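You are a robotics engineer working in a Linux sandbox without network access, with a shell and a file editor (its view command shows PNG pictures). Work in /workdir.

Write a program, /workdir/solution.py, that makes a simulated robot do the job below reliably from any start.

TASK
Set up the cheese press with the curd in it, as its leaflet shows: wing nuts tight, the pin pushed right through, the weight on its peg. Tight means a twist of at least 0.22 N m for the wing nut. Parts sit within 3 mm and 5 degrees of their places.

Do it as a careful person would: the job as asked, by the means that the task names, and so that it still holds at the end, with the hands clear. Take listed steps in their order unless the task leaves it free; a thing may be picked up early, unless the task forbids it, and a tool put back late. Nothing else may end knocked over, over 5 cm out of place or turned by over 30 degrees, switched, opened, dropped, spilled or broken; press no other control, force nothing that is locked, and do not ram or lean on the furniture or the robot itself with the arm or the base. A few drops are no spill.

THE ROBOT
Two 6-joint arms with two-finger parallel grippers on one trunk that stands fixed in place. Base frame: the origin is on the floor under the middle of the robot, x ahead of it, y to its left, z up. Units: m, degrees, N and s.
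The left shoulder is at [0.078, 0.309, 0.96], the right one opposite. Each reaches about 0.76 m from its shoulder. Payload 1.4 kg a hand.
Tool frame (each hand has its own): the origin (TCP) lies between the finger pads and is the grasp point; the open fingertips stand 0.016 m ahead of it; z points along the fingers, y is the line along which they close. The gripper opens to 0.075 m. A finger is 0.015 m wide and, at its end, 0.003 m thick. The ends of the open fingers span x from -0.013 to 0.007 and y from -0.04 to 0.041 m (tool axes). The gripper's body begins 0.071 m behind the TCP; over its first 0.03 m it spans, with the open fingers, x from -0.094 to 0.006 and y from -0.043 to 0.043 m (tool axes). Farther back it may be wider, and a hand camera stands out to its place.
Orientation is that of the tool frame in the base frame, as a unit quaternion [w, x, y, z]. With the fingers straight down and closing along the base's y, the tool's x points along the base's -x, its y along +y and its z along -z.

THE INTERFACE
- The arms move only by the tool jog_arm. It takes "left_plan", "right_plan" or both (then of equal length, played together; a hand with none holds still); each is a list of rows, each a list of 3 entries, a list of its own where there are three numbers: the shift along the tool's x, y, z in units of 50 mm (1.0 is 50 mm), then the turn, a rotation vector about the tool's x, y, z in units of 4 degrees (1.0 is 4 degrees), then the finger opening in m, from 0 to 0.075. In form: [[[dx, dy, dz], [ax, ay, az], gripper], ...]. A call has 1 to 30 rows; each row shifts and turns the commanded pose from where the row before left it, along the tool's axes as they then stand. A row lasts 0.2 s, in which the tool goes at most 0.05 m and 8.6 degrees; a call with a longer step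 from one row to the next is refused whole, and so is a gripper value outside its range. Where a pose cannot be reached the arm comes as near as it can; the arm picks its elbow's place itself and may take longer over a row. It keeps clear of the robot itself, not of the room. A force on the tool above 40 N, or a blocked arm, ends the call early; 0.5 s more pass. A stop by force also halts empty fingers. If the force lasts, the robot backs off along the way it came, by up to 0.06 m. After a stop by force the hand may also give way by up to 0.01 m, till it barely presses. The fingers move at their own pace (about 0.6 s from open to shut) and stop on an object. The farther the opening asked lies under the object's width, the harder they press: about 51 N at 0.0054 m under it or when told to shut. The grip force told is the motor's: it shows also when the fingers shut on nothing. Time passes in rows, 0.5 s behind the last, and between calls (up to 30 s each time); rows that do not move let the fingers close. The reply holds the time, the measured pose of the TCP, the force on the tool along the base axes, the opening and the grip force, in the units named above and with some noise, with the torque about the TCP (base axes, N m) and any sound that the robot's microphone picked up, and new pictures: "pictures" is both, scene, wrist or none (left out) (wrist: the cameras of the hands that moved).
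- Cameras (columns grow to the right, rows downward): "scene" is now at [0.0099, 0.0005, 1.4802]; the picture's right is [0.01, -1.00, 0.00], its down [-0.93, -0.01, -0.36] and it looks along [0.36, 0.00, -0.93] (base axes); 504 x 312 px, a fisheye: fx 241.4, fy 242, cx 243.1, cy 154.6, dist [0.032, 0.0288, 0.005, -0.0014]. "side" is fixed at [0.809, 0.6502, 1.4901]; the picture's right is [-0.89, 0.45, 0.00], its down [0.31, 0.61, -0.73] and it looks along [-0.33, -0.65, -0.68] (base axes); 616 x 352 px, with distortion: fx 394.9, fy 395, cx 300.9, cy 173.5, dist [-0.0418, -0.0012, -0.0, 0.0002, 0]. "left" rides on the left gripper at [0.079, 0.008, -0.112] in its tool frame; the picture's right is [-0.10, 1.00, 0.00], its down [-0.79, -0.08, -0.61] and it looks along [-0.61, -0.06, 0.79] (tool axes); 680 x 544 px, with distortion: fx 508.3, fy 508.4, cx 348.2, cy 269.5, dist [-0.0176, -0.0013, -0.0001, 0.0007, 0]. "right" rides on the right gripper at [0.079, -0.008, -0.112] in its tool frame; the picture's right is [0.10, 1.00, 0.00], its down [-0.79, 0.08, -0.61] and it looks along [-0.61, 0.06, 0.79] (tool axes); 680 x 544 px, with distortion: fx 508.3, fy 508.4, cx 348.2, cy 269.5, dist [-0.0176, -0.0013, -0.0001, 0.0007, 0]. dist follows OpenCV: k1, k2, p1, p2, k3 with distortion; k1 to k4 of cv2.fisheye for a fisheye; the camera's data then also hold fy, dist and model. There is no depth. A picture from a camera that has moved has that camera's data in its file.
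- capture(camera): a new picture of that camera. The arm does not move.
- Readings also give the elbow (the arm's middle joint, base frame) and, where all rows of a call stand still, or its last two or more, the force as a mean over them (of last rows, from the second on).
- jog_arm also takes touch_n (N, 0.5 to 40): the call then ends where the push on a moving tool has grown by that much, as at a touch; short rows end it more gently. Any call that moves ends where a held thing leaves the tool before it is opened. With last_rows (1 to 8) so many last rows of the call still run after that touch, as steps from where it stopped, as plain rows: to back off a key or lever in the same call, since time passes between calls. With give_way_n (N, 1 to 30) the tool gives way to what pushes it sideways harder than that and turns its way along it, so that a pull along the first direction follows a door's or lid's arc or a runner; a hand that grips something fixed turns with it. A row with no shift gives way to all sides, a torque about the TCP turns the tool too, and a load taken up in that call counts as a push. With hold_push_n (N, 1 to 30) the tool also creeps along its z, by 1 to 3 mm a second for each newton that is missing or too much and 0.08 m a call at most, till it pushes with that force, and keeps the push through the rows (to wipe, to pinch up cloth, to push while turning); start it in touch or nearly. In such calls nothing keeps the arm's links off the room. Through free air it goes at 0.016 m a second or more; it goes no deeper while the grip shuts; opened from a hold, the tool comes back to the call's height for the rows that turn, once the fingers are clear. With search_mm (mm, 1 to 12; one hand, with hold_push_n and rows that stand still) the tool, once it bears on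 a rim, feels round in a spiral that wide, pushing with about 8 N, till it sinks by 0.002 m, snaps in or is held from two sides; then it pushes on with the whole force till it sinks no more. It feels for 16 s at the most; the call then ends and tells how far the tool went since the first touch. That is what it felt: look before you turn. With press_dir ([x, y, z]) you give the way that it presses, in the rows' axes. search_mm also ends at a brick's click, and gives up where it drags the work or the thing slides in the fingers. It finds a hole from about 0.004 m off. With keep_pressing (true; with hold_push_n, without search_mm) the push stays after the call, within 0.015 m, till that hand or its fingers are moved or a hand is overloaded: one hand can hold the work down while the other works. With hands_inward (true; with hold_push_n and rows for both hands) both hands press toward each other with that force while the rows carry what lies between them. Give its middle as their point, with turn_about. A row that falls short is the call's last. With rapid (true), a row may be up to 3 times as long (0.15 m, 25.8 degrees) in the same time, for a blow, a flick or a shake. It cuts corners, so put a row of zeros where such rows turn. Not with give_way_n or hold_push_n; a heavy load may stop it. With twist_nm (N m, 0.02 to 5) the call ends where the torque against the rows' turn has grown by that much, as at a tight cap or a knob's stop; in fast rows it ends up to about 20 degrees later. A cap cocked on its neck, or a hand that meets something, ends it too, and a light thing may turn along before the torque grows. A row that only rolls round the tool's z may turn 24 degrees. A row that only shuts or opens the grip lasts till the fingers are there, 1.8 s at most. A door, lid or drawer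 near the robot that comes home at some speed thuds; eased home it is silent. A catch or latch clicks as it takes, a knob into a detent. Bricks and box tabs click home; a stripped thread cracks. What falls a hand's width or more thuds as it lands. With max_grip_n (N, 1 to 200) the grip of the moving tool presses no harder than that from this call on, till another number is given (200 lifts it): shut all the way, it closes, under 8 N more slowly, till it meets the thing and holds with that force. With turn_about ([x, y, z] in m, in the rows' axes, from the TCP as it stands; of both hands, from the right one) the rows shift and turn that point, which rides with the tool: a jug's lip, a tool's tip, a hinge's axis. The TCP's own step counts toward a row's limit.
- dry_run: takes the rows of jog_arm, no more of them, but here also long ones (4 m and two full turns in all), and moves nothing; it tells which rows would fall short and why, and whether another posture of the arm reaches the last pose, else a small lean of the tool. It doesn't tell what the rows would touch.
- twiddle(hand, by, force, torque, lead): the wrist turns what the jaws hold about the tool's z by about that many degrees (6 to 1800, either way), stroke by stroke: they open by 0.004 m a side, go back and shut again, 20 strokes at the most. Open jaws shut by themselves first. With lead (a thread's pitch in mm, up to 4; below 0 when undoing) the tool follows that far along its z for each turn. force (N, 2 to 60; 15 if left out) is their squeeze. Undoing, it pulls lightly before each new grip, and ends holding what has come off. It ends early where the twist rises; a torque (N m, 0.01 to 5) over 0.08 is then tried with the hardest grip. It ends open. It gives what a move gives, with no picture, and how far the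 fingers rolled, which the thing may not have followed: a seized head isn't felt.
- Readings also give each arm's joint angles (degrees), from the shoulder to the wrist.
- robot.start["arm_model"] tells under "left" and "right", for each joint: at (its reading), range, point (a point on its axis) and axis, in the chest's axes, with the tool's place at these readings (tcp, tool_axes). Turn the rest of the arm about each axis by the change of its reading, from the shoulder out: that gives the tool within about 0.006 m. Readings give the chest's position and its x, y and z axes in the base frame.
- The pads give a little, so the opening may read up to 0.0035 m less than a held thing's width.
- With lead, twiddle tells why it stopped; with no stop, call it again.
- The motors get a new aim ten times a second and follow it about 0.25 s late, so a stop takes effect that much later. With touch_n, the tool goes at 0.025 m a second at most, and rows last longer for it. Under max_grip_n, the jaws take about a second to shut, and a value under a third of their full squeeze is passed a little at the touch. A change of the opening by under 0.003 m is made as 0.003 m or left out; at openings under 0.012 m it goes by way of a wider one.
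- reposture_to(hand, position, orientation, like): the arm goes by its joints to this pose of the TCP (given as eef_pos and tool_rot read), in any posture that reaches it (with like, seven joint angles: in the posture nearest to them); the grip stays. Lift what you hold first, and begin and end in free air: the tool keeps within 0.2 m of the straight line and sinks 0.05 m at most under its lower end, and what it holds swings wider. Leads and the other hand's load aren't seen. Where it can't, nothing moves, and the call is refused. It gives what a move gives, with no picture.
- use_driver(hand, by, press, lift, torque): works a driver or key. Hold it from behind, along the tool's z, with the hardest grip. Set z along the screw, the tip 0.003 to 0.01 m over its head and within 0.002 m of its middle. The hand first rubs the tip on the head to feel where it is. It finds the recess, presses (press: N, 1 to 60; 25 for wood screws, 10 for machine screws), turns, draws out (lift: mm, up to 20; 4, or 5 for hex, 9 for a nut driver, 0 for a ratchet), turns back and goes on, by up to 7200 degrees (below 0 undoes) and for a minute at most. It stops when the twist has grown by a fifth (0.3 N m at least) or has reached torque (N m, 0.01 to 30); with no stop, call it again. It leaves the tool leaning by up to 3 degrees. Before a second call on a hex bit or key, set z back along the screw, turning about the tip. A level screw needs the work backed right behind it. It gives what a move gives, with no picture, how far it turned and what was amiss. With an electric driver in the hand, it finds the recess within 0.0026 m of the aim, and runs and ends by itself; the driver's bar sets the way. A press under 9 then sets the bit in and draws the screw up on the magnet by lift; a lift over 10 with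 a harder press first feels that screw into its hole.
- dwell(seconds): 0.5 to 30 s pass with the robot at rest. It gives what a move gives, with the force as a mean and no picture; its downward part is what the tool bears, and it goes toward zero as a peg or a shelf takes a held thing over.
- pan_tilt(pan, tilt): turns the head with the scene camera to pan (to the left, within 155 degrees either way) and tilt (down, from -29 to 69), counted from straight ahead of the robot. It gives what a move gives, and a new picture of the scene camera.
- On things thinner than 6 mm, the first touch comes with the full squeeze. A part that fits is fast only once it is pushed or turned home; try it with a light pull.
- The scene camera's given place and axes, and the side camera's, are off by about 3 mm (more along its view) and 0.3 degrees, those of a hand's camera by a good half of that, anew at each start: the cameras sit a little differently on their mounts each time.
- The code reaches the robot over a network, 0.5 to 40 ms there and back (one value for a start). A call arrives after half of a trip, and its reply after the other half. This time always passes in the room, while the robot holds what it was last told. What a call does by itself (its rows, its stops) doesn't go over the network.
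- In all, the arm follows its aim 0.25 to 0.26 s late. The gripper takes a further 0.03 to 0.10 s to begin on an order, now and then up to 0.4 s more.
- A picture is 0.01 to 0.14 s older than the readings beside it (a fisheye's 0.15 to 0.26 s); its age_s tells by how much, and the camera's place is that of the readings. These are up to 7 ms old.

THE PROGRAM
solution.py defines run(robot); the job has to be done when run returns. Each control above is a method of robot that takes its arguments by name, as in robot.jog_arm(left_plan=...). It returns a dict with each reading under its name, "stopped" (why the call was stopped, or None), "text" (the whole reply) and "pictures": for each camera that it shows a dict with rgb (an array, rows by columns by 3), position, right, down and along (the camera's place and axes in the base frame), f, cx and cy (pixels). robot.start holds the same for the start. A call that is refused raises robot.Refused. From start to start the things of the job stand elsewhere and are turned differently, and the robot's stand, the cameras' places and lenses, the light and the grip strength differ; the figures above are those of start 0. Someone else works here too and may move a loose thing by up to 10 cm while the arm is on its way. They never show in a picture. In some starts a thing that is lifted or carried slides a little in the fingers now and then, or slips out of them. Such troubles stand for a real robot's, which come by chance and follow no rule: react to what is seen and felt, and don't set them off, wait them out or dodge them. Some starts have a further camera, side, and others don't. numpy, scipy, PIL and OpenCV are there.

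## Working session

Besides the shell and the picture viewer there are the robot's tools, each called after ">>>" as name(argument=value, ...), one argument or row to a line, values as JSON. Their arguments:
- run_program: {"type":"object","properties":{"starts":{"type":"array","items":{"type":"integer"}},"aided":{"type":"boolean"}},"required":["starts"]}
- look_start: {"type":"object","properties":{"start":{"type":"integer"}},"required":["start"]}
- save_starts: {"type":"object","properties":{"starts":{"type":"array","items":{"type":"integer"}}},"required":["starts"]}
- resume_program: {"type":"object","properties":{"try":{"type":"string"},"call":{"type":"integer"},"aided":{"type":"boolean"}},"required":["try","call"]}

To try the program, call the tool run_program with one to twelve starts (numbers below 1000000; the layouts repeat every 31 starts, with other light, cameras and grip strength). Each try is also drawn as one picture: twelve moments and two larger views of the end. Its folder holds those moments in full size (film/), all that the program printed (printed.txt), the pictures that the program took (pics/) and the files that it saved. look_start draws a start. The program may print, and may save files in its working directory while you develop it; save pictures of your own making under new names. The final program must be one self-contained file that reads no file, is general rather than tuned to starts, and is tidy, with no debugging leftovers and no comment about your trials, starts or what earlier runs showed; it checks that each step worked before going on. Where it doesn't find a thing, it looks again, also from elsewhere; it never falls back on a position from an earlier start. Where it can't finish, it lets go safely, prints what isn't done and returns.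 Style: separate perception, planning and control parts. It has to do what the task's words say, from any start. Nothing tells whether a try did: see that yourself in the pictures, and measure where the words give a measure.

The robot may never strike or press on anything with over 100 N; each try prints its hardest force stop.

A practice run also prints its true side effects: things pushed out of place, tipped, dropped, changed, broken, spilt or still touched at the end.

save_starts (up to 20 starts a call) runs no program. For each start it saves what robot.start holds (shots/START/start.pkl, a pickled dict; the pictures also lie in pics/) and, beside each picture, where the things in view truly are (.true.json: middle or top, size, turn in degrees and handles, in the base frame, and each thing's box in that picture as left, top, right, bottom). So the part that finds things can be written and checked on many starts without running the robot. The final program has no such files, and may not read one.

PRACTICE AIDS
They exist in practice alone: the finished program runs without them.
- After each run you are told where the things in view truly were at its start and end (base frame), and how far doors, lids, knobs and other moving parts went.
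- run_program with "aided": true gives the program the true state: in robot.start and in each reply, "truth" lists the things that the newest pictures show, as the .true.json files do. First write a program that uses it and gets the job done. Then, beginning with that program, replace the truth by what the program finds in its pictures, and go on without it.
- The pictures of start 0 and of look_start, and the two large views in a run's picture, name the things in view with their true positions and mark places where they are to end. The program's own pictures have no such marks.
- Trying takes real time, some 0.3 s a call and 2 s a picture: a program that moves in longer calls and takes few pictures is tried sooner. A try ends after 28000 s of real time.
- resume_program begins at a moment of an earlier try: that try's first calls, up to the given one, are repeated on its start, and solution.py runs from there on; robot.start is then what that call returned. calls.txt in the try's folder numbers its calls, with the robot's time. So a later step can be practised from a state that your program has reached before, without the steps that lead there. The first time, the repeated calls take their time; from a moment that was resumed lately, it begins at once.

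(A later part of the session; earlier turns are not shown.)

```bash
cd /workdir && cat src/70_rig.py src/80_hands.py src/90_job.py
```

```text
# ======================================================================================
# Control
# ======================================================================================

class Friction:
    """By how much each joint's command has to pass its aim: a droop, and a lead the way it is heading."""

    def __init__(self):
        self.value = np.array([[0, -0.2, -0.2, 0, 0, 0], [0.43, 1.1, 1.05, 0.8, 0.82, 0.88]]).T * DEG
        self.doubt = np.tile(np.diag([0.3, 0.2]) ** 2, (6, 1, 1))

    def wander(self, share):
        self.doubt += min(share, 1) * np.diag([0.2, 0.07]) ** 2

    def learn(self, heading, lag, noise):
        """Takes in what the joints that moved still lag behind; noise is in degrees."""
        self.wander(0.08)
        rows = np.c_[np.abs(heading), heading]
        spread = (self.doubt @ rows[..., None])[..., 0]
        gain = spread / (np.sum(spread * rows, axis=1) + noise ** 2)[:, None]
        self.value += gain * np.clip(lag, -1.5 * DEG, 1.5 * DEG)[:, None]
        self.doubt -= gain[:, :, None] * spread[:, None]

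    def droop(self):
        return self.value[:, 0]

    def lead(self):
        return self.value[:, 1].clip(0.15 * DEG, 2.2 * DEG)


class Stroke:
    """The last stretch to a pose of the tool.

    Friction lets a joint that hardly moves stop anywhere. So the hand turns a little while its foci
    go straight along the way: then every joint keeps moving, and the stroke ends alike each time.
    """

    LEAST = np.array([0.6, 1.4, 1.4, 1.1, 1.1, 1.1]) * DEG
    TURNS = grid(*[np.linspace(-4, 4, 13) * DEG] * 3)

    def __init__(self, chain, tool, way, foci, length):
        self.way, self.focus, self.length, self.turn = way, foci.mean(axis=0), length, self.TURNS
        last, first, farthest = (chain.solve(self.before(tool, length * count)) for count in range(3))
        aside = norm(np.cross(np.cross(self.TURNS[:, None], spin(tool, foci - self.focus)), way)).max(axis=1)
        moves = np.minimum(np.abs(last - first), np.sign(last - first) * (first - farthest))
        costs = (np.sum(np.clip(1 - moves / self.LEAST, 0, 1.3) ** 2, axis=1) + (aside / 0.003) ** 2
                 + (norm(self.TURNS) / (14 * DEG)) ** 2 + 9 * (chain.spare(farthest) < 2 * DEG))
        self.turn = self.TURNS[np.argmin(np.nan_to_num(costs, nan=np.inf))]

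    def before(self, tool, distance):
        """The tool's pose that far before the end."""
        return shift(-self.way * distance) @ turn(-self.turn * distance / self.length, carry(tool, self.focus)) @ tool


class Arm:
    """Turns wanted joint angles into rows.

    Friction keeps each joint behind its command, so the command leads by that much. A sway rocks the
    joints to and fro, which lets a part find its own way along a fit.
    """

    STIFFNESS = np.array([80, 80, 80, 10, 10, 10.0])
    ROCK = np.array([1, 1, -1, 1, 1, 1])

    def __init__(self, start, hand):
        self.hand, self.limb, self.friction = hand, Limb(start, hand), Friction()
        self.chain, self.reckoned = self.limb.chain, self.limb.reckoned
        self.heading, self.play = np.zeros(6), np.zeros(6)
        self.opening, self.burden, self.posture = WIDE_OPEN, 0, None
        self.note(start)
        self.rest_command()

    def note(self, reading):
        read = self.reckoned.solve(read_tool(reading, self.hand))
        told = np.array(reading[self.hand + "_joint angles"])[Chain.JOINTS] * DEG
        read = read if np.abs(read - told).max() < DEG else told
        last, self.gap = self.posture, reading[self.hand + "_finger_gap"]
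        self.posture = Posture(self.limb, read, self.play, self.gap)
        if last:
            self.posture.error.value = last.error.value * np.exp(-effort(last.read, read) / 1.5)
            self.friction.wander(effort(last.read, read))

    def rest_command(self):
        """After a stop the robot's command is where the arm stands."""
        self.command = self.posture.read.copy()
        self.command_pose = self.reckoned.tool(self.command)

    def joints(self):
        return self.posture.joints()

    def tool(self):
        return self.posture.pose()

    def reaching(self, tools):
        joints = self.chain.solve(tools)
        if np.min(self.chain.spare(joints)) < 0.5 * DEG:
            raise Trouble(f"the {self.hand} arm does not reach")
        return joints

    def line(self, first, last, step):
        """Postures a step apart on the hand's straight way from one pose to another."""
        length = max(norm((last - first)[:3, 3]), 0.1 * norm(rotation_vector(last @ inverse(first))))
        return self.reaching(between(first, last, np.linspace(0, 1, int(length / step) + 2)[1:]))

    def exerting(self, joints, force, at, torque=(0, 0, 0)):
        """The extra lead with which the arm exerts a force at a point, and a torque."""
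        return self.chain.screws(joints).T @ np.r_[force, np.cross(at, force) + torque] / self.STIFFNESS

    def command_for(self, joints, heading):
        """The command that brings the joints to these true angles, each heading this way or standing."""
        self.heading, self.play = heading, np.where(heading, heading, self.play)
        self.aim = joints - self.limb.bend(joints - self.joints() + self.posture.read, self.play) - self.posture.error.value
        return (self.aim + self.friction.droop() + self.friction.lead() * heading
                + self.exerting(joints, Z * self.burden, self.chain.tool(joints)[:3, 3]))

    def rows_to(self, command, least=1):
        """Rows from the present command to a new one."""
        command, count = command.clip(*(self.chain.limits + [0.01, -0.01]).T), least
        while True:
            poses = self.reckoned.tool(np.linspace(self.command, command, count + 1))
            poses[0] = self.command_pose
            steps = inverse(poses[:-1]) @ poses[1:]
            shifts, turns = steps[:, :3, 3], rotation_vector(steps)
            size = max(norm(shifts).max() / 0.048, norm(turns).max() / (8.3 * DEG))
            if size <= 1:
                break
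            count = max(count + 1, int(count * size))
        self.command, self.command_pose = command, poses[-1]
        return [[(s / 0.05).tolist(), (t / (4 * DEG)).tolist(), self.opening] for s, t in zip(shifts, turns)]

    def glide_rows(self, path, extras=None):
        """Rows through true joint angles; extras are added to the lead."""
        rows, reached = [], self.joints()
        for joints, extra in zip(path, np.zeros(len(path)) if extras is None else extras):
            moving = np.abs(joints - reached) > 0.08 * DEG
            rows += self.rows_to(self.command_for(joints, np.sign(joints - reached) * moving) + extra)
            reached = np.where(moving, joints, reached)
        return rows + self.still(1)

    def stroke_rows(self, first, last):
        """Rows that bring the joints to rest at one posture and then, all together, to another."""
        heading = np.sign(last - first)
        rows = self.glide_rows([first]) + self.rows_to(self.command_for(first, heading))
        return rows + self.rows_to(self.command_for(last, heading), 3) + self.still(2)

    def sway_rows(self, path, sizes, extra=0):
        """Rows that rock about each posture of the path in turn, by so many times the lead."""
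        rows, self.play = [], np.zeros(6)
        for beat, (joints, size) in enumerate(zip(path, sizes)):
            rock = (-1) ** beat * size * self.ROCK * self.friction.lead()
            rows += self.rows_to(self.command_for(joints, np.zeros(6)) + extra + rock) + self.still(1)
        return rows + self.rows_to(self.command_for(path[-1], np.zeros(6)) + extra)

    def scrub_rows(self, joints, heading, focus, way, push, sideways):
        """Rows that keep pushing along the way while a sideways force of these sizes goes round."""
        across = unit(np.cross(way, Z if abs(way[2]) < 0.7 else X))
        forces = push * way + sideways[:, None] * (rotation(way * np.arange(len(sideways))[:, None] * 60 * DEG) @ across)
        command = self.command_for(joints, heading * [0, 1, 1, 0, 0, 0])
        return [row for force in forces for row in self.rows_to(command + self.exerting(joints, force, focus))]

    def learn(self, noise):
        """To be called after a move through free air."""
        self.friction.learn(self.heading, self.aim - self.posture.read, noise)

    def still(self, count):
        return [[[0, 0, 0], [0, 0, 0], self.opening]] * count


class Rig:
    """The robot's calls, with the latest readings kept in the arms."""

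    def __init__(self, robot):
        self.robot, self.reading = robot, robot.start
        self.arms = {hand: Arm(robot.start, hand) for hand in HANDS}
        self.lenses = {hand: Lens(robot.start["pictures"][hand]) for hand in HANDS}

    def postures(self):
        return {hand: arm.posture for hand, arm in self.arms.items()}

    def note(self, reading):
        self.reading = reading
        for arm in self.arms.values():
            arm.note(reading)

    def send(self, arm, rows, may_stop=False, **options):
        """Plays the rows; False if the robot ended them early."""
        for first in range(0, len(rows), 30):
            self.note(self.robot.jog_arm(**{arm.hand + "_plan": rows[first:first + 30]}, pictures="none", **options))
            if self.reading["stopped"] or "out of reach" in self.reading["text"]:
                arm.rest_command()
                if not may_stop:
                    raise Trouble(f"the {arm.hand} arm stopped: {self.reading['stopped'] or 'out of reach'}")
                return False
        return True

    def travel(self, arm, stops):
        """A long move through free air, which slows down at its end."""
        last = stops[-2] if len(stops) > 1 else arm.joints()
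        ease = min(0.5, 0.04 / (effort(last, stops[-1]) + 1e-9))
        self.send(arm, arm.glide_rows([*stops[:-1], stops[-1] + (last - stops[-1]) * ease, stops[-1]]))
        arm.learn(0.5)

    def glide(self, arm, tool, step=0.008):
        """A straight move of the hand."""
        self.send(arm, arm.glide_rows(arm.line(arm.tool(), tool, step)) + arm.still(1))

    def advance(self, arm, vector, step=0.005):
        self.glide(arm, shift(vector) @ arm.tool(), step)

    def stroke(self, arm, stroke, tool, short=0):
        """Makes the stroke to a pose, or rehearses it in free air, ending this far short of the pose."""
        ends = arm.reaching(np.array([stroke.before(tool, short + stroke.length), stroke.before(tool, short)]))
        self.send(arm, arm.stroke_rows(*ends))
        if short:
            arm.learn(0.1)

    def sway(self, arm, first, last, step=0.003, size=1.2):
        """A straight move that gives way to a light touch."""
        path = arm.line(first, last, step)
        self.send(arm, arm.sway_rows([*path, *path[[-1] * 3]], [size] * len(path) + [1, 0.8, 0.5]))

    def scrub(self, arm, stroke, tool):
        """After a stroke on to a rim: rubs the part round on it, so that it slips into the fit."""
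        self.send(arm, arm.scrub_rows(arm.reaching(tool), arm.heading, carry(tool, stroke.focus), stroke.way, 2.5,
                                      np.linspace(0.9, 1.3, 12)))

    def wind(self, arm, start, axis, angles, **limit):
        """Turns the hand clockwise from a pose about an axis, following a thread; False if it is stopped."""
        centre, way = axis[:3, 3], -axis[:3, 2]
        turns = way * np.reshape(angles, (-1, 1))
        path = arm.reaching(shift(turns * PITCH * MM / (2 * np.pi)) @ turn(turns, centre) @ start)
        return self.send(arm, arm.glide_rows(path, [arm.exerting(q, way, centre) for q in path]), True, **limit)

    def twist(self, arm):
        """The torque about the vertical that resists a clockwise turn."""
        return self.reading[arm.hand + "_wrist_torque"][2]

    def grip(self, arm, opening, force=None):
        arm.opening = opening
        self.send(arm, arm.still(3), **({"max_grip_n": force} if force else {}))

    def relax(self, arm):
        """Stops pressing on what the hand touches."""
        self.send(arm, arm.rows_to(arm.command_for(arm.joints(), np.zeros(6))))

    def look(self, hand):
        picture = self.robot.capture(camera=hand)["pictures"][hand]
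        return View(picture, self.arms[hand].limb.camera, self.postures())

    def look_from_head(self, pan=0, tilt=62):
        self.note(self.robot.pan_tilt(pan=pan, tilt=tilt))
        self.note(self.robot.dwell(seconds=0.5))
        picture = self.robot.capture(camera="scene")["pictures"]["scene"]
        return View(picture, Frame(read_camera(picture), spread_of(4, 0.35)), self.postures())


class Hands:
    """What the two hands can do with the things of a scene."""

    PARK = np.array([-22, 4, 98, 75, 90, 0]) * DEG

    def __init__(self, robot):
        self.rig = Rig(robot)
        self.arms = self.rig.arms
        self.scene = Scene({hand: arm.limb for hand, arm in self.arms.items()})

    def space(self, arm, **options):
        return Space(self.scene, arm.hand, self.rig.postures(), **options)

    def move(self, arm, joints, close=()):
        """Goes round what is in the way."""
        probes = hand_probes(max(arm.gap, arm.opening), self.scene.held(arm.hand))
        stops = self.space(arm, close=[*close, *self.nearby(arm, probes)]).route(arm.joints(), joints, probes)
        if stops is None:
            raise Trouble(f"the {arm.hand} arm finds no free way")
        self.rig.travel(arm, stops)

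    def nearby(self, arm, probes):
        points = carry(arm.tool(), probes)
        return [thing for thing in self.scene.things if thing.parent not in HANDS
                and thing.shape.distance(carry(inverse(thing.pose()), points)).min() < 0.01]

    def park(self, *arms):
        for arm in arms or self.arms.values():
            if effort(arm.joints(), self.PARK) > 0.15:
                self.move(arm, self.PARK)

    # ---- Looking ----

    def look_round(self, count):
        """Pictures of the whole table from both hands, taken from above whatever may stand on it."""
        scene, views = self.scene, []
        cells = np.pad(scene.cells(0.03), ((0, 0), (0, 1)), constant_values=TABLE_TOP + 0.02)
        middle = np.mean([board.middle()[1] for board in scene.all("board")])
        for hand, arm in self.arms.items():
            own = cells[((cells[:, 1] - middle) * arm.limb.side > -0.12) & (cells[:, 0] < 0.77)]
            for joints in survey_postures(self.space(arm), self.rig.lenses[hand], own, arm.joints(), count, scene.rng):
                self.move(arm, joints)
                views.append(self.rig.look(hand))
            self.park(arm)
        return views

    def watch(self, arm, points, eyes, distances, later=(), screens=()):
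        """Takes the hand's camera to where it shows the points, across the way in which the eyes look."""
        postures = self.rig.postures()
        screens = [*screens, *postures[other_than(arm.hand)].bodies()]
        for joints in viewpoints(self.space(arm, later=later), self.rig.lenses[arm.hand], points, screens, eyes,
                                 self.scene.rng, distances)[:10]:
            if self.space(arm).route(arm.joints(), joints, hand_probes(WIDE_OPEN)):
                try:
                    self.move(arm, joints)
                    return True
                except Trouble:
                    self.park(arm)
        return False

    def inspect(self, thing, radius):
        """Looks for a thing from two or three sides, within a radius of where it was."""
        middle, views = thing.middle(), []
        arm = min(self.arms.values(), key=lambda arm: norm(arm.chain.foot - middle))
        self.park(self.arms[other_than(arm.hand)])
        arm.opening = WIDE_OPEN
        points = np.vstack([carry(thing.pose(), at_most(thing.shape.sparse, 24)[0]),
                            middle + grid(*[both(radius / 2)] * 2, [0])])
        screens = [(t.shape, t.pose()) for t in self.scene.things if t is not thing and t.kind != "board"]
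        far = 0.2 + 0.6 * (radius + thing.shape.reach)
        for count in range(3):
            if self.watch(arm, points, [view.pose()[:3, 3] for view in views], (far, far + 0.1), screens=screens):
                views.append(self.rig.look(arm.hand))
            if count and views and self.scene.locate(thing, views, radius):
                return True
        return False

    # ---- Taking and letting go ----

    def reach_for(self, arm, thing, take):
        """Brings the open fingers round a thing; False if it is no longer where it was."""
        def tool():
            return thing.pose() @ take.take

        def seen():
            views = [self.rig.look(arm.hand)]
            self.scene.follow(views, [thing.parent, thing] if thing.parent else [thing])
            return self.scene.fit(thing, views) > 0.45 or self.scene.catch(thing, views) > 0.33

        def miss(short):
            return norm(carry(arm.tool(), stroke.focus) - carry(stroke.before(tool(), short), stroke.focus))

        self.park(self.arms[other_than(arm.hand)])
        arm.opening = take.pinch.opening
        self.move(arm, arm.reaching(tool() @ shift(-Z * BACK)), [thing])
        if not seen():
            return False
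        thing.recentre()
        stroke = Stroke(arm.chain, tool(), tool()[:3, 2], grid([0], both(arm.opening / 2), [FINGERTIP]), 0.028)
        for allowed in np.linspace(2, 3.5, 6) * MM:
            self.rig.stroke(arm, stroke, tool(), stroke.length)
            if not seen():
                return False
            if miss(stroke.length) < allowed + MM:
                self.rig.stroke(arm, stroke, tool())
                if not seen() or miss(0) < allowed:
                    return True
                self.rig.glide(arm, stroke.before(tool(), BACK))
        raise Trouble(f"the fingers do not get round the {thing.kind}")

    def pick(self, thing, take):
        """Takes a thing and lifts it; False if it is no longer where it was."""
        arm = self.arms[take.hand]
        if not self.reach_for(arm, thing, take):
            return False
        tool = arm.tool()
        self.rig.grip(arm, 0, SQUEEZE.get(thing.kind, 25))
        take.attach(thing, tool, arm.gap)
        arm.burden = BURDEN.get(thing.kind, 0)
        self.rig.advance(arm, Z * BACK, 0.008)
        if self.scene.catch(thing, [self.rig.look(arm.hand)], [thing]) < 0.3:
            raise Trouble(f"the {thing.kind} is not in the hand as it should be")
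        return True

    def let_go(self, arm):
        """Eases the grip, opens the fingers a little and draws them back."""
        width, arm.burden = arm.gap, 0
        self.rig.relax(arm)
        for spare in (0.003, 0.006, 0.009, 0.016) if width > 0.04 else (0.016,):
            self.rig.grip(arm, min(WIDE_OPEN, width + spare))
        self.rig.advance(arm, -0.035 * arm.tool()[:3, 2], 0.007)

    def put_down(self, arm, stage):
        thing = self.scene.held(arm.hand)
        costs = stage.table(self.space(arm), inverse(thing.local())[None], arm.gap)[0]
        pose = stage.poses[np.argmin(costs)]
        tool = shift(-Z * 0.002) @ pose @ inverse(thing.local())
        self.move(arm, arm.reaching(shift(Z * 0.035) @ tool), [thing])
        stroke = Stroke(arm.chain, tool, -Z, carry(thing.local(), thing.shape.middle)[None], 0.016)
        self.rig.stroke(arm, stroke, tool, stroke.length)
        self.scene.follow([self.rig.look(arm.hand)], [thing])
        self.rig.stroke(arm, stroke, shift(-Z * 0.002) @ pose @ inverse(thing.local()))
        thing.assume(pose, FREE)
        self.let_go(arm)

    # ---- Fitting parts ----

    def present(self, arm, seat):
        """Brings the held part in front of its seat, and the other hand's camera to see it there."""
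        scene, thing, watcher = self.scene, self.scene.held(arm.hand), self.arms[other_than(arm.hand)]
        docking = Docking(self.space(arm, close=scene.press()), thing, scene.all(seat.host)[0], seat, arm.gap)
        self.move(arm, arm.reaching(docking.tool(seat.depth + 0.025)), scene.press())
        self.measure(docking, [arm.hand], 14)
        self.rig.glide(arm, docking.tool(seat.depth + 0.015))
        later = arm.chain.solve(np.array([docking.tool(docking.drop), docking.tool(docking.drop) @ shift(-Z * 0.035)]))
        screens = [(t.shape, t.pose(self.rig.postures())) for t in scene.press() + [thing]]
        eye = arm.limb.camera.pose(self.rig.postures())[:3, 3]
        watcher.opening = WIDE_OPEN
        if self.watch(watcher, docking.sights(scene.press()), [eye], (0.22, 0.48), np.nan_to_num(later), screens):
            docking.eyes = HANDS
        self.measure(docking, docking.eyes, 14)
        return docking

    def measure(self, docking, hands=None, reach=8):
        """Looks how the held part stands to its seat."""
        scene, thing = self.scene, docking.thing
        views, things = [self.rig.look(hand) for hand in hands or docking.eyes], scene.press() + [thing]
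        scene.follow(views, [*scene.all("base"), thing], things, (reach, reach // 2))
        for doubted in (*scene.all("base"), thing):
            if scene.fit(doubted, views) < 0.4 and scene.catch(doubted, views, things) < 0.22:
                raise Trouble(f"the {doubted.kind} is not where it should be")
        scene.follow(views, things, things, (3, 3))
        return docking.errors(self.rig.postures())

    def enter(self, arm, docking):
        """Lines the part up in front of its fit and makes the stroke that brings it in."""
        seat = docking.seat
        inside = max(seat.depth - seat.entry, docking.drop - 0.5 * MM)
        stroke = Stroke(arm.chain, docking.tool(inside), -docking.way(), carry(docking.thing.local(), seat.foci),
                        seat.entry + 0.011)
        self.rig.stroke(arm, stroke, docking.tool(inside), seat.entry + 0.011)
        self.measure(docking)
        for allowed in np.linspace(1, 1.8, 4) * MM:
            self.rig.stroke(arm, stroke, docking.tool(inside), seat.entry + 0.007)
            if self.measure(docking)[1] < allowed:
                break
        self.rig.stroke(arm, stroke, docking.tool(inside))
        if seat.snug:
            self.rig.scrub(arm, stroke, docking.tool(inside))

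    def sink(self, arm, docking):
        """Works the part along its fit for as long as it goes; tells its lift and how far it is aside."""
        last, (lift, aside, _) = docking.seat.depth + 0.5 * MM, self.measure(docking)
        while docking.drop + 0.0015 < lift < last - MM and aside < 0.003:
            self.rig.sway(arm, docking.tool(lift), docking.tool(max(docking.drop - 0.003, lift - self.bite(docking, lift))),
                          0.004)
            last, (lift, aside, _) = lift, self.measure(docking)
        return lift, aside

    @staticmethod
    def bite(docking, lift):
        """How far a part is pushed at once: only a little till it is surely in its fit."""
        return 0.06 if lift < docking.seat.depth - 0.004 else 0.007

    def insert(self, arm, docking):
        """Brings the part in, as far as it is to go before it is let go."""
        depth, end = docking.seat.depth, docking.drop
        for allowed in np.linspace(1.8, 3, 10) * MM:
            self.enter(arm, docking)
            lift, aside = self.sink(arm, docking)
            if lift < end + np.clip((depth - end) / 5, 0.002, 0.006) and aside < allowed:
                return
            self.rig.advance(arm, docking.way() * (depth + 0.012 - lift))
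        raise Trouble(f"the {docking.thing.kind} does not go into its place")

    def leave(self, arm, docking):
        """Lets go of a part in its seat."""
        docking.settle(self.rig.postures())
        self.let_go(arm)

    def screw(self, nut, take, angle):
        """One stroke on a nut; True once it is down on the bridge and tight."""
        arm, rig = self.arms[take.hand], self.rig
        if not self.reach_for(arm, nut, take):
            raise Trouble("the nut is not on its rod")
        rig.grip(arm, 0, 15)
        start, gap = arm.tool(), nut.local()[2, 3] - BRIDGE_TOP * MM
        axis = pose_of(nut.parent.pose()[:3, :3], nut.pose()[:3, 3])
        step = (7.4 if gap > MM else 3.5) * DEG
        tight = False
        if not rig.wind(arm, start, axis, np.linspace(0, angle, int(angle / step) + 2)[1:], twist_nm=0.2):
            tight = gap < 2 * MM and self.firm(arm, axis)
        turned = -rotation_vector(arm.tool() @ inverse(start))[2]
        turned = (turned + np.pi / 2) % (2 * np.pi) - np.pi / 2
        nut.assume(nut.local() @ shift(-Z * turned * PITCH * MM / (2 * np.pi)) @ turn(-Z * turned), ON_THREAD, nut.parent)
        self.scene.follow([rig.look(arm.hand)], [nut.parent, nut])
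        self.let_go(arm)
        return tight

    def firm(self, arm, axis):
        """Goes on turning in small steps; True once the twist is well beyond what is asked for."""
        self.rig.grip(arm, 0, 200)
        start = arm.tool()
        for angle in np.arange(2, 20, 1.5) * DEG:
            if not self.rig.wind(arm, start, axis, angle):
                break
            if self.rig.twist(arm) > FIRM_TWIST:
                return True
        return False

    def drag(self, base, take, way):
        arm = self.arms[take.hand]
        if not self.reach_for(arm, base, take):
            return
        self.rig.grip(arm, 0, SQUEEZE["base"])
        path = arm.line(arm.tool(), shift(way) @ arm.tool(), 0.008)
        extras = [arm.exerting(joints, 5 * unit(way), arm.chain.tool(joints)[:3, 3]) for joints in path]
        self.rig.send(arm, arm.glide_rows(path, extras) + arm.still(1))
        self.let_go(arm)


# ======================================================================================
# The job
# ======================================================================================

class Job:
    """The leaflet's steps, each checked and tried again if it goes wrong."""

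    def __init__(self, robot):
        self.hands, self.seats = Hands(robot), seats()
        self.rig, self.scene = self.hands.rig, self.hands.scene

    def survey(self):
        hands, scene = self.hands, self.scene
        scene.unseen_height = 0.16
        hands.park()
        head_view = self.rig.look_from_head()
        scene.learn_table(head_view)
        scene.learn_things(head_view, hands.look_round(8))
        scene.unseen_height = 0
        for thing in scene.things:
            thing.recentre()

    def review(self):
        """Looks over the whole table again, for what has been missed, moved or dropped."""
        self.hands.park()
        self.scene.unseen_height = 0.12
        try:
            views = self.hands.look_round(7)
        finally:
            self.scene.unseen_height = 0
        self.scene.review(views)

    def find(self, kind, place):
        """The loose part of a kind that lies nearest to a place, seen from close by."""
        for _ in range(3):
            for thing in sorted(set(self.scene.all(kind)) & set(self.scene.loose()), key=lambda t: norm(t.middle() - place)):
                if self.hands.inspect(thing, 0.04) or self.hands.inspect(thing, 0.14):
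                    return thing
                self.scene.things.remove(thing)
            self.review()
        raise Trouble(f"the {kind} is not to be seen")

    def bring_base(self):
        base, = self.scene.all("base")
        drag = Drag(self.scene, base)
        for _ in range(5):
            self.hands.park()
            for rod, way, after in drag.plan(self.scene.loose()):
                take = drag.grasp(self.rig.postures(), rod, way, after)
                if take.hand:
                    break
            else:
                return
            self.hands.drag(base, take, way)
            base.assume(after, LEVEL)
            self.hands.inspect(base, 0.06)

    def fetch(self, seat):
        """Takes a part in a way in which it reaches its seat; tells the arm that holds it."""
        hands, scene = self.hands, self.scene
        host = scene.all(seat.host)[0]
        place = carry(host.pose(), seat.pose[:3, 3])
        for _ in range(6):
            thing = self.find(seat.kind, place)
            parked = {hand: Posture(arm.limb, hands.PARK, 0, WIDE_OPEN) for hand, arm in hands.arms.items()}
            take, stage = Mover(scene, parked, thing).plan(goal_of(seat, host.pose()))
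            if hands.pick(thing, take):
                if not stage:
                    return hands.arms[take.hand]
                hands.put_down(hands.arms[take.hand], stage)
        raise Trouble(f"the {seat.kind} cannot be brought to its place")

    def tighten(self, seat):
        nut = seat.thing
        turning = Turning(self.scene, self.rig.postures(), nut.parent.pose(), seat, nut)
        for _ in range(24):
            if self.hands.screw(nut, *turning.take(nut)):
                return
        raise Trouble("the nut does not get tight")

    def install(self, seat):
        arm = self.fetch(seat)
        docking = self.hands.present(arm, seat)
        self.hands.insert(arm, docking)
        self.hands.leave(arm, docking)
        seat.thing = docking.thing
        self.hands.park(self.hands.arms[other_than(arm.hand)])
        if seat.kind == "nut":
            self.tighten(seat)
```

```bash
cd /workdir && cat src/26_scene.py; cat dev/dry.py dev/fake.py dev/hv.py
```

```text
class Scene:
    """What is known of the table and of the things on it."""

    def __init__(self, limbs):
        self.limbs, self.things, self.wood = limbs, [], {}
        self.rng, self.table = np.random.default_rng(0), Table()
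        self.unseen_height = 0

    def all(self, kind):
        return [thing for thing in self.things if thing.kind == kind]

    def held(self, hand):
        return next((thing for thing in self.things if thing.parent == hand), None)

    def loose(self):
        """The things that lie about: not in a hand and not in the press."""
        return [thing for thing in self.things if thing.parent is None and thing.kind != "base"]

    def press(self):
        return [thing for thing in self.things if isinstance(thing.parent, Thing) or thing.kind == "base"]

    def ground(self, places):
        """The height of the table, or of the board or the base on it."""
        heights = np.full(len(places), TABLE_TOP)
        for thing in self.all("board") + self.all("base"):
            slab = thing.shape.solids[0]
            under = slab.distance(carry(inverse(thing.pose()), np.c_[places, heights * 0 + TABLE_TOP + MM])) < 0
            heights[under] = TABLE_TOP + slab.corners[:, 2].max()
        return heights

    def room_distance(self, points, nearer=1):
        """How far the points are from the wall, the leaflets and, so many times over, the table."""
        top = nearer * (points[..., 2] - TABLE_TOP - self.unseen_height)
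        top = np.maximum(top, self.table.near - 0.01 - points[..., 0])
        gaps = np.minimum(top, points[..., 1] - self.table.right)
        for pose in self.table.leaflets:
            gaps = np.minimum(gaps, LEAFLET.distance(carry(inverse(pose), points)))
        return gaps

    def cells(self, step):
        """Places on the table in front of the leaflets."""
        table = self.table
        places = grid(np.arange(table.near - 0.01, 0.82, step), np.arange(table.right + 0.005, table.left, step))
        behind = [carry(inverse(pose), np.c_[places, np.zeros(len(places))]) for pose in table.leaflets]
        return places[np.all([(p[:, 0] < -0.005) | (np.abs(p[:, 1]) > 0.23) for p in behind], axis=0)]

    def sheets(self, views, whole=False, without=None):
        """What the views show of the table top, or all that they show."""
        for camera in {view.camera.parent for view in views} - set(self.wood):
            self.wood[camera] = wood_tint([view for view in views if view.camera.parent == camera])
        floor = None if whole else np.pad(self.cells(0.005), ((0, 0), (0, 1)), constant_values=TABLE_TOP)
        sheets = [Sheet(view, self.wood[view.camera.parent], floor) for view in views]
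        for sheet, thing in itertools.product(sheets, self.things):
            if thing.kind != "board" and thing is not without:
                sheet.explain(thing)
        return sheets

    def learn_table(self, view):
        """From the head's picture: the table and its two boards."""
        sheet, = self.sheets([view], whole=True)
        self.table.learn(sheet, self.rng)
        self.things = []
        search = Search(self, [sheet], self.cells(Search.CELL))
        for _ in range(2):
            board, fit = search.find("board")
            if fit < 0.3:
                raise Trouble("the boards are not to be seen")
            self.things.append(board)
            sheet.explain(board)

    def learn_things(self, head_view, views):
        """From the hands' pictures: how the arms truly stand, and where the parts are."""
        for limb in self.limbs.values():
            own = self.sheets([view for view in views if view.camera is limb.camera], whole=True)
            calibrate(limb, own, self.things, self.rng)
            self.tie([sheet.view for sheet in own], [], (12, 8))
        self.tie(views + [head_view], self.things, (6, 4))
        for kinds, shown in ((["base"], views + [head_view]), (list(COUNTS), views)):
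            self.search(self.sheets(shown), kinds, self.cells(Search.CELL))
            self.tie(views + [head_view], self.things, (5, 3))

    def review(self, views):
        """Forgets the loose parts that the views do not bear out, and looks for all that is missing."""
        self.follow(views, [], reaches=(8, 5))
        self.tie(views, self.loose() + self.all("base"), (6, 4, 3))
        self.things = [thing for thing in self.things
                       if thing not in self.loose() or thing.kind == "board" or self.fit(thing, views) > 0.3]
        self.search(self.sheets(views), list(COUNTS), self.cells(Search.CELL))
        for thing in self.loose():
            thing.recentre()

    def search(self, sheets, kinds, cells):
        """Adds what is still missing of these kinds, as far as it shows."""
        search = Search(self, sheets, cells)
        for least in (0.5, 0.3):
            for kind in kinds:
                while len(self.all(kind)) < COUNTS[kind]:
                    thing, fit = search.find(kind)
                    if fit < least:
                        break
                    self.things.append(thing)
                    for sheet in sheets:
                        sheet.explain(thing)

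    def tie(self, views, free, reaches):
        """Fits the arms' errors, and the places of the free things, to many views at once."""
        hands = {view.camera.parent for view in views} & set(HANDS)
        errors = [error for hand in sorted(hands) for error in self.limbs[hand].errors()]
        errors += [view.postures[view.camera.parent].error if view.camera.parent else view.camera.error
                   for view in views]
        adjust(views, self.things, errors + [thing.error for thing in free], self.things, reaches)

    def follow(self, views, free, seen=None, reaches=(8, 4, 3)):
        """Fits the free things, and the arms as they stood, to pictures from close by."""
        postures = [view.postures[frame.parent] for view in views for frame in (view.camera, *free)
                    if frame.parent in HANDS]
        adjust(views, seen or self.things, [frame.error for frame in dict.fromkeys(postures + free)], self.things,
               reaches)

    def catch(self, thing, views, seen=None):
        """Fits a thing that may be too far off its guess for its edges alone; tells how well it fits."""
        def score(steps, _):
            poses = thing.stepped(steps)
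            return sum(sheet.scores(thing.shape, camera @ poses)[0] for sheet, camera in zip(sheets, cameras))

        def fit_from(guess):
            thing.assume(guess, spread, thing.parent, thing.pivot)
            self.follow(views, [thing], seen, (8, 4, 3))
            return self.fit(thing, views)

        first, spread = thing.local(), thing.error.spread
        found = [(fit_from(first) + 0.03, first)]
        if found[0][0] < 0.6:
            sheets = self.sheets(views, True, thing)
            cameras = [inverse(view.pose()) @ thing.pose(view.postures) @ inverse(thing.local()) for view in views]
            for width in (1, 1.7, 2.5):
                thing.guess = first
                guess = thing.stepped(climb(score, width * spread, self.rng, 6, 160))
                found.append((fit_from(guess), guess))
        return fit_from(max(found, key=lambda entry: entry[0])[1])

    def fit(self, thing, views):
        """The share of the thing's edges that the views bear out."""
        return support(matches_of(views, [thing], self.things, 3))

    def locate(self, thing, views, radius):
        """Looks for a thing within a radius of where it was; False if it is not there."""
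        self.things.remove(thing)
        self.follow(views, [])
        cells = self.cells(Search.CELL)
        search = Search(self, self.sheets(views), cells[norm(cells - thing.middle()[:2]) < radius])
        found, fit = max(search.best_of(thing.kind, [thing.pose()]), search.find(thing.kind), key=lambda f: f[1])
        self.things.append(thing)
        if fit > 0.4:
            thing.assume(found.pose(), found.error.spread / 2)
            self.follow(views, [thing], reaches=(4, 3))
            thing.assume(thing.pose(), LEVEL if thing.kind in FLAT else LOCATED)
        return fit > 0.4
"""dry run without perception: dry.py [-v] START|ckpath ...  (runs /workdir/solution.py's run on the kinematic fake)"""
import sys, os, runpy, pickle, traceback; sys.path[:0] = ['/workdir/dev', '/workdir/tmp']
import numpy as np, fake
def dry(arg, verbose):
    G = {'__name__': 'sol'}; exec(compile(open('/workdir/solution.py').read(), 'solution.py', 'exec'), G); S = G['_S']
    s = int(arg.split('_start')[1].split('/')[0]) if '/' in arg else int(arg)
    robot = fake.Fake(s % 31); DEG = G['DEG']
    class V:
        def __init__(v, cam, post): v.camera, v.postures = cam, post
        def pose(v): return v.camera.pose(v.postures)
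    G['Rig'].look = lambda r, h: V(r.arms[h].limb.camera, r.postures())
    G['Scene'].follow = lambda *a, **k: None; G['Scene'].review = lambda *a: None; G['Scene'].catch = G['Scene'].fit = lambda *a: 1; G['Scene'].locate = lambda *a: True; S['last'] = ''
    G['Rig'].scrub = lambda *a: None
    G['checkpoint'] = lambda label, **k: G['say']('== CK', label) if verbose else None
    if not verbose:
        G['say'] = lambda *a: print(*[str(x)[:110] for x in a]) if any(w in str(a) for w in ('TROUBLE', 'NO VIEW', 'stage', 'not done', 'again')) else None
    reach = G['Hands'].reach_for
    def reach_for(h, arm, t, take): robot.width = take.pinch.width - 0.001; return reach(h, arm, t, take)
    G['Hands'].reach_for = reach_for
    def begin(_):
        S['robot'] = robot
        if '/' in arg:
            job, label, extra = G['undump'](arg); fresh = G['seats']()
            for a, b in zip(fresh, job.seats): a.thing = b.thing
            job.seats = fresh
            for h, a in job.rig.arms.items():
                if not hasattr(a, 'friction'): a.friction, a.play = G['Friction'](), np.zeros(6)
                robot.T[h], robot.q[h] = a.command_pose.copy(), a.posture.read.copy()
            robot.r.update(job.rig.reading)
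        else:
            import sv
            _, sc, _ = sv.found(s); job, label, extra = G['Job'](robot), 'survey', {}
            job.scene.table.__dict__.update(near=sc.table.near, left=sc.table.left, right=sc.table.right, leaflets=sc.table.leaflets)
            S['job'] = job; job.scene.unseen_height = 0.16; job.hands.park(); job.scene.unseen_height = 0
            job.scene.things = [G['Thing'](t.kind, t.pose(), G['FREE']) for t in sc.things]
        S['job'] = job
        return job, label, extra
    G['begin'] = begin; t0 = os.times()[0]
    try: G['run'](robot)
    except Exception: print(traceback.format_exc()[-900:])
    print(f'--- {s}: t {robot.r["t"]:.0f} cpu {os.times()[0]-t0:.0f} done {sum(bool(x.thing) for x in S["job"].seats)}', flush=True)
if __name__ == '__main__':
    os.chdir('/workdir/tmp')
    for a in sys.argv[1:]:
        if a != '-v': dry(a, '-v' in sys.argv)
"""kinematic stand-in for the robot: catches bugs before a real run"""
import pickle,sys,numpy as np
sys.path.insert(0,'/workdir/dev'); import lib as L
from scipy.spatial.transform import Rotation
class Fake:
    class Refused(Exception): pass
    width=0.01
    def __init__(s,n):
        s.start=pickle.load(open(f'/workdir/shots/{n}/start.pkl','rb')); s.r={k:v for k,v in s.start.items() if k!='pictures'}; s.r['text']=''; s.r['stopped']=None
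        s.c={h:L.Chain(s.start,h) for h in L.HANDS}; s.T={h:L.read_tool(s.start,h) for h in L.HANDS}; s.q={h:s.c[h].solve(s.T[h]) for h in L.HANDS}
    def jog_arm(s,left_plan=None,right_plan=None,**k):
        for h,rows in(('left',left_plan),('right',right_plan)):
            if not rows: continue
            assert len(rows)<=30
            for d,w,g in rows:
                assert np.linalg.norm(d)<=1.0 and np.linalg.norm(w)*4<=(8.6 if np.hypot(w[0],w[1])>1e-9 else 24) and 0<=g<=0.075
                s.T[h]=s.T[h]@L.pose_of(L.rotation(np.array(w)*4*L.DEG),np.array(d)*0.05); c=s.c[h].solve(s.T[h]); assert np.isfinite(c).all()
                p=np.array([0.45,1.4,1.2,1.1,0.8,0.95])*L.DEG; s.q[h]=np.clip(s.q[h],c-p,c+p); s.r['t']+=0.2
            T=s.c[h].tool(s.q[h]); x,y,z,w=Rotation.from_matrix(T[:3,:3]).as_quat()
            s.r.update({h+'_eef_pos':T[:3,3],h+'_tool_rot':[w,x,y,z],h+'_joint angles':np.insert(s.q[h]/L.DEG,2,0),h+'_finger_gap':max(g,s.width if g==0 else 0),h+'_mean force':[0,0,0]})
        s.r['t']+=0.5; s.r['stopped']='twist' if 'twist_nm' in k and np.random.rand()<0.3 else None
        for h in L.HANDS: s.r[h+'_wrist_torque']=[0,0,0.6]
        if s.r['stopped']: h='left' if left_plan else 'right'; s.T[h]=s.c[h].tool(s.q[h])
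        s.r.setdefault("x",0); return dict(s.r)
    def capture(s,camera): return dict(pictures=s.start['pictures'])
    def pan_tilt(s,**k): s.r.setdefault("x",0); return dict(s.r)
    dwell=twiddle=pan_tilt
"""viewer of logged fits:  hv.py RUN n[:half_mm] ...   (n = v-number; 'w' for half -> whole picture)"""
import sys; sys.path.insert(0,'/workdir/dev')
from hlib import *
import hlib, viz
def rundir(r): return sorted(glob.glob(f'/workdir/runs/{r}*'))[-1]
def get(r,n): return undump(f'{rundir(r)}/v{int(n):03d}.pkl')
if __name__=='__main__':
    ims=[]; size=int(os.environ.get('S',400))
    for a in sys.argv[2:]:
        n,_,half=a.partition(':'); sc,views,free,seen,_r=get(sys.argv[1],n); t=free[-1]
        for v in views:
            c=t.middle(v.postures)
            if os.environ.get('AT'): c=carry(t.pose(v.postures),np.array(eval(os.environ['AT']))*MM)
            ims.append(viz.overlay(v,seen or sc.things,sc.things,None if half=='w' else c,float(half)*MM if half not in('','w') else t.shape.reach*1.4+0.01,size,label=f'{n} {v.camera.parent}',dots=not os.environ.get('RAW'),hand=bool(os.environ.get('HAND'))))
    viz.sheet(ims,min(len(ims),int(os.environ.get('N',4))))
```

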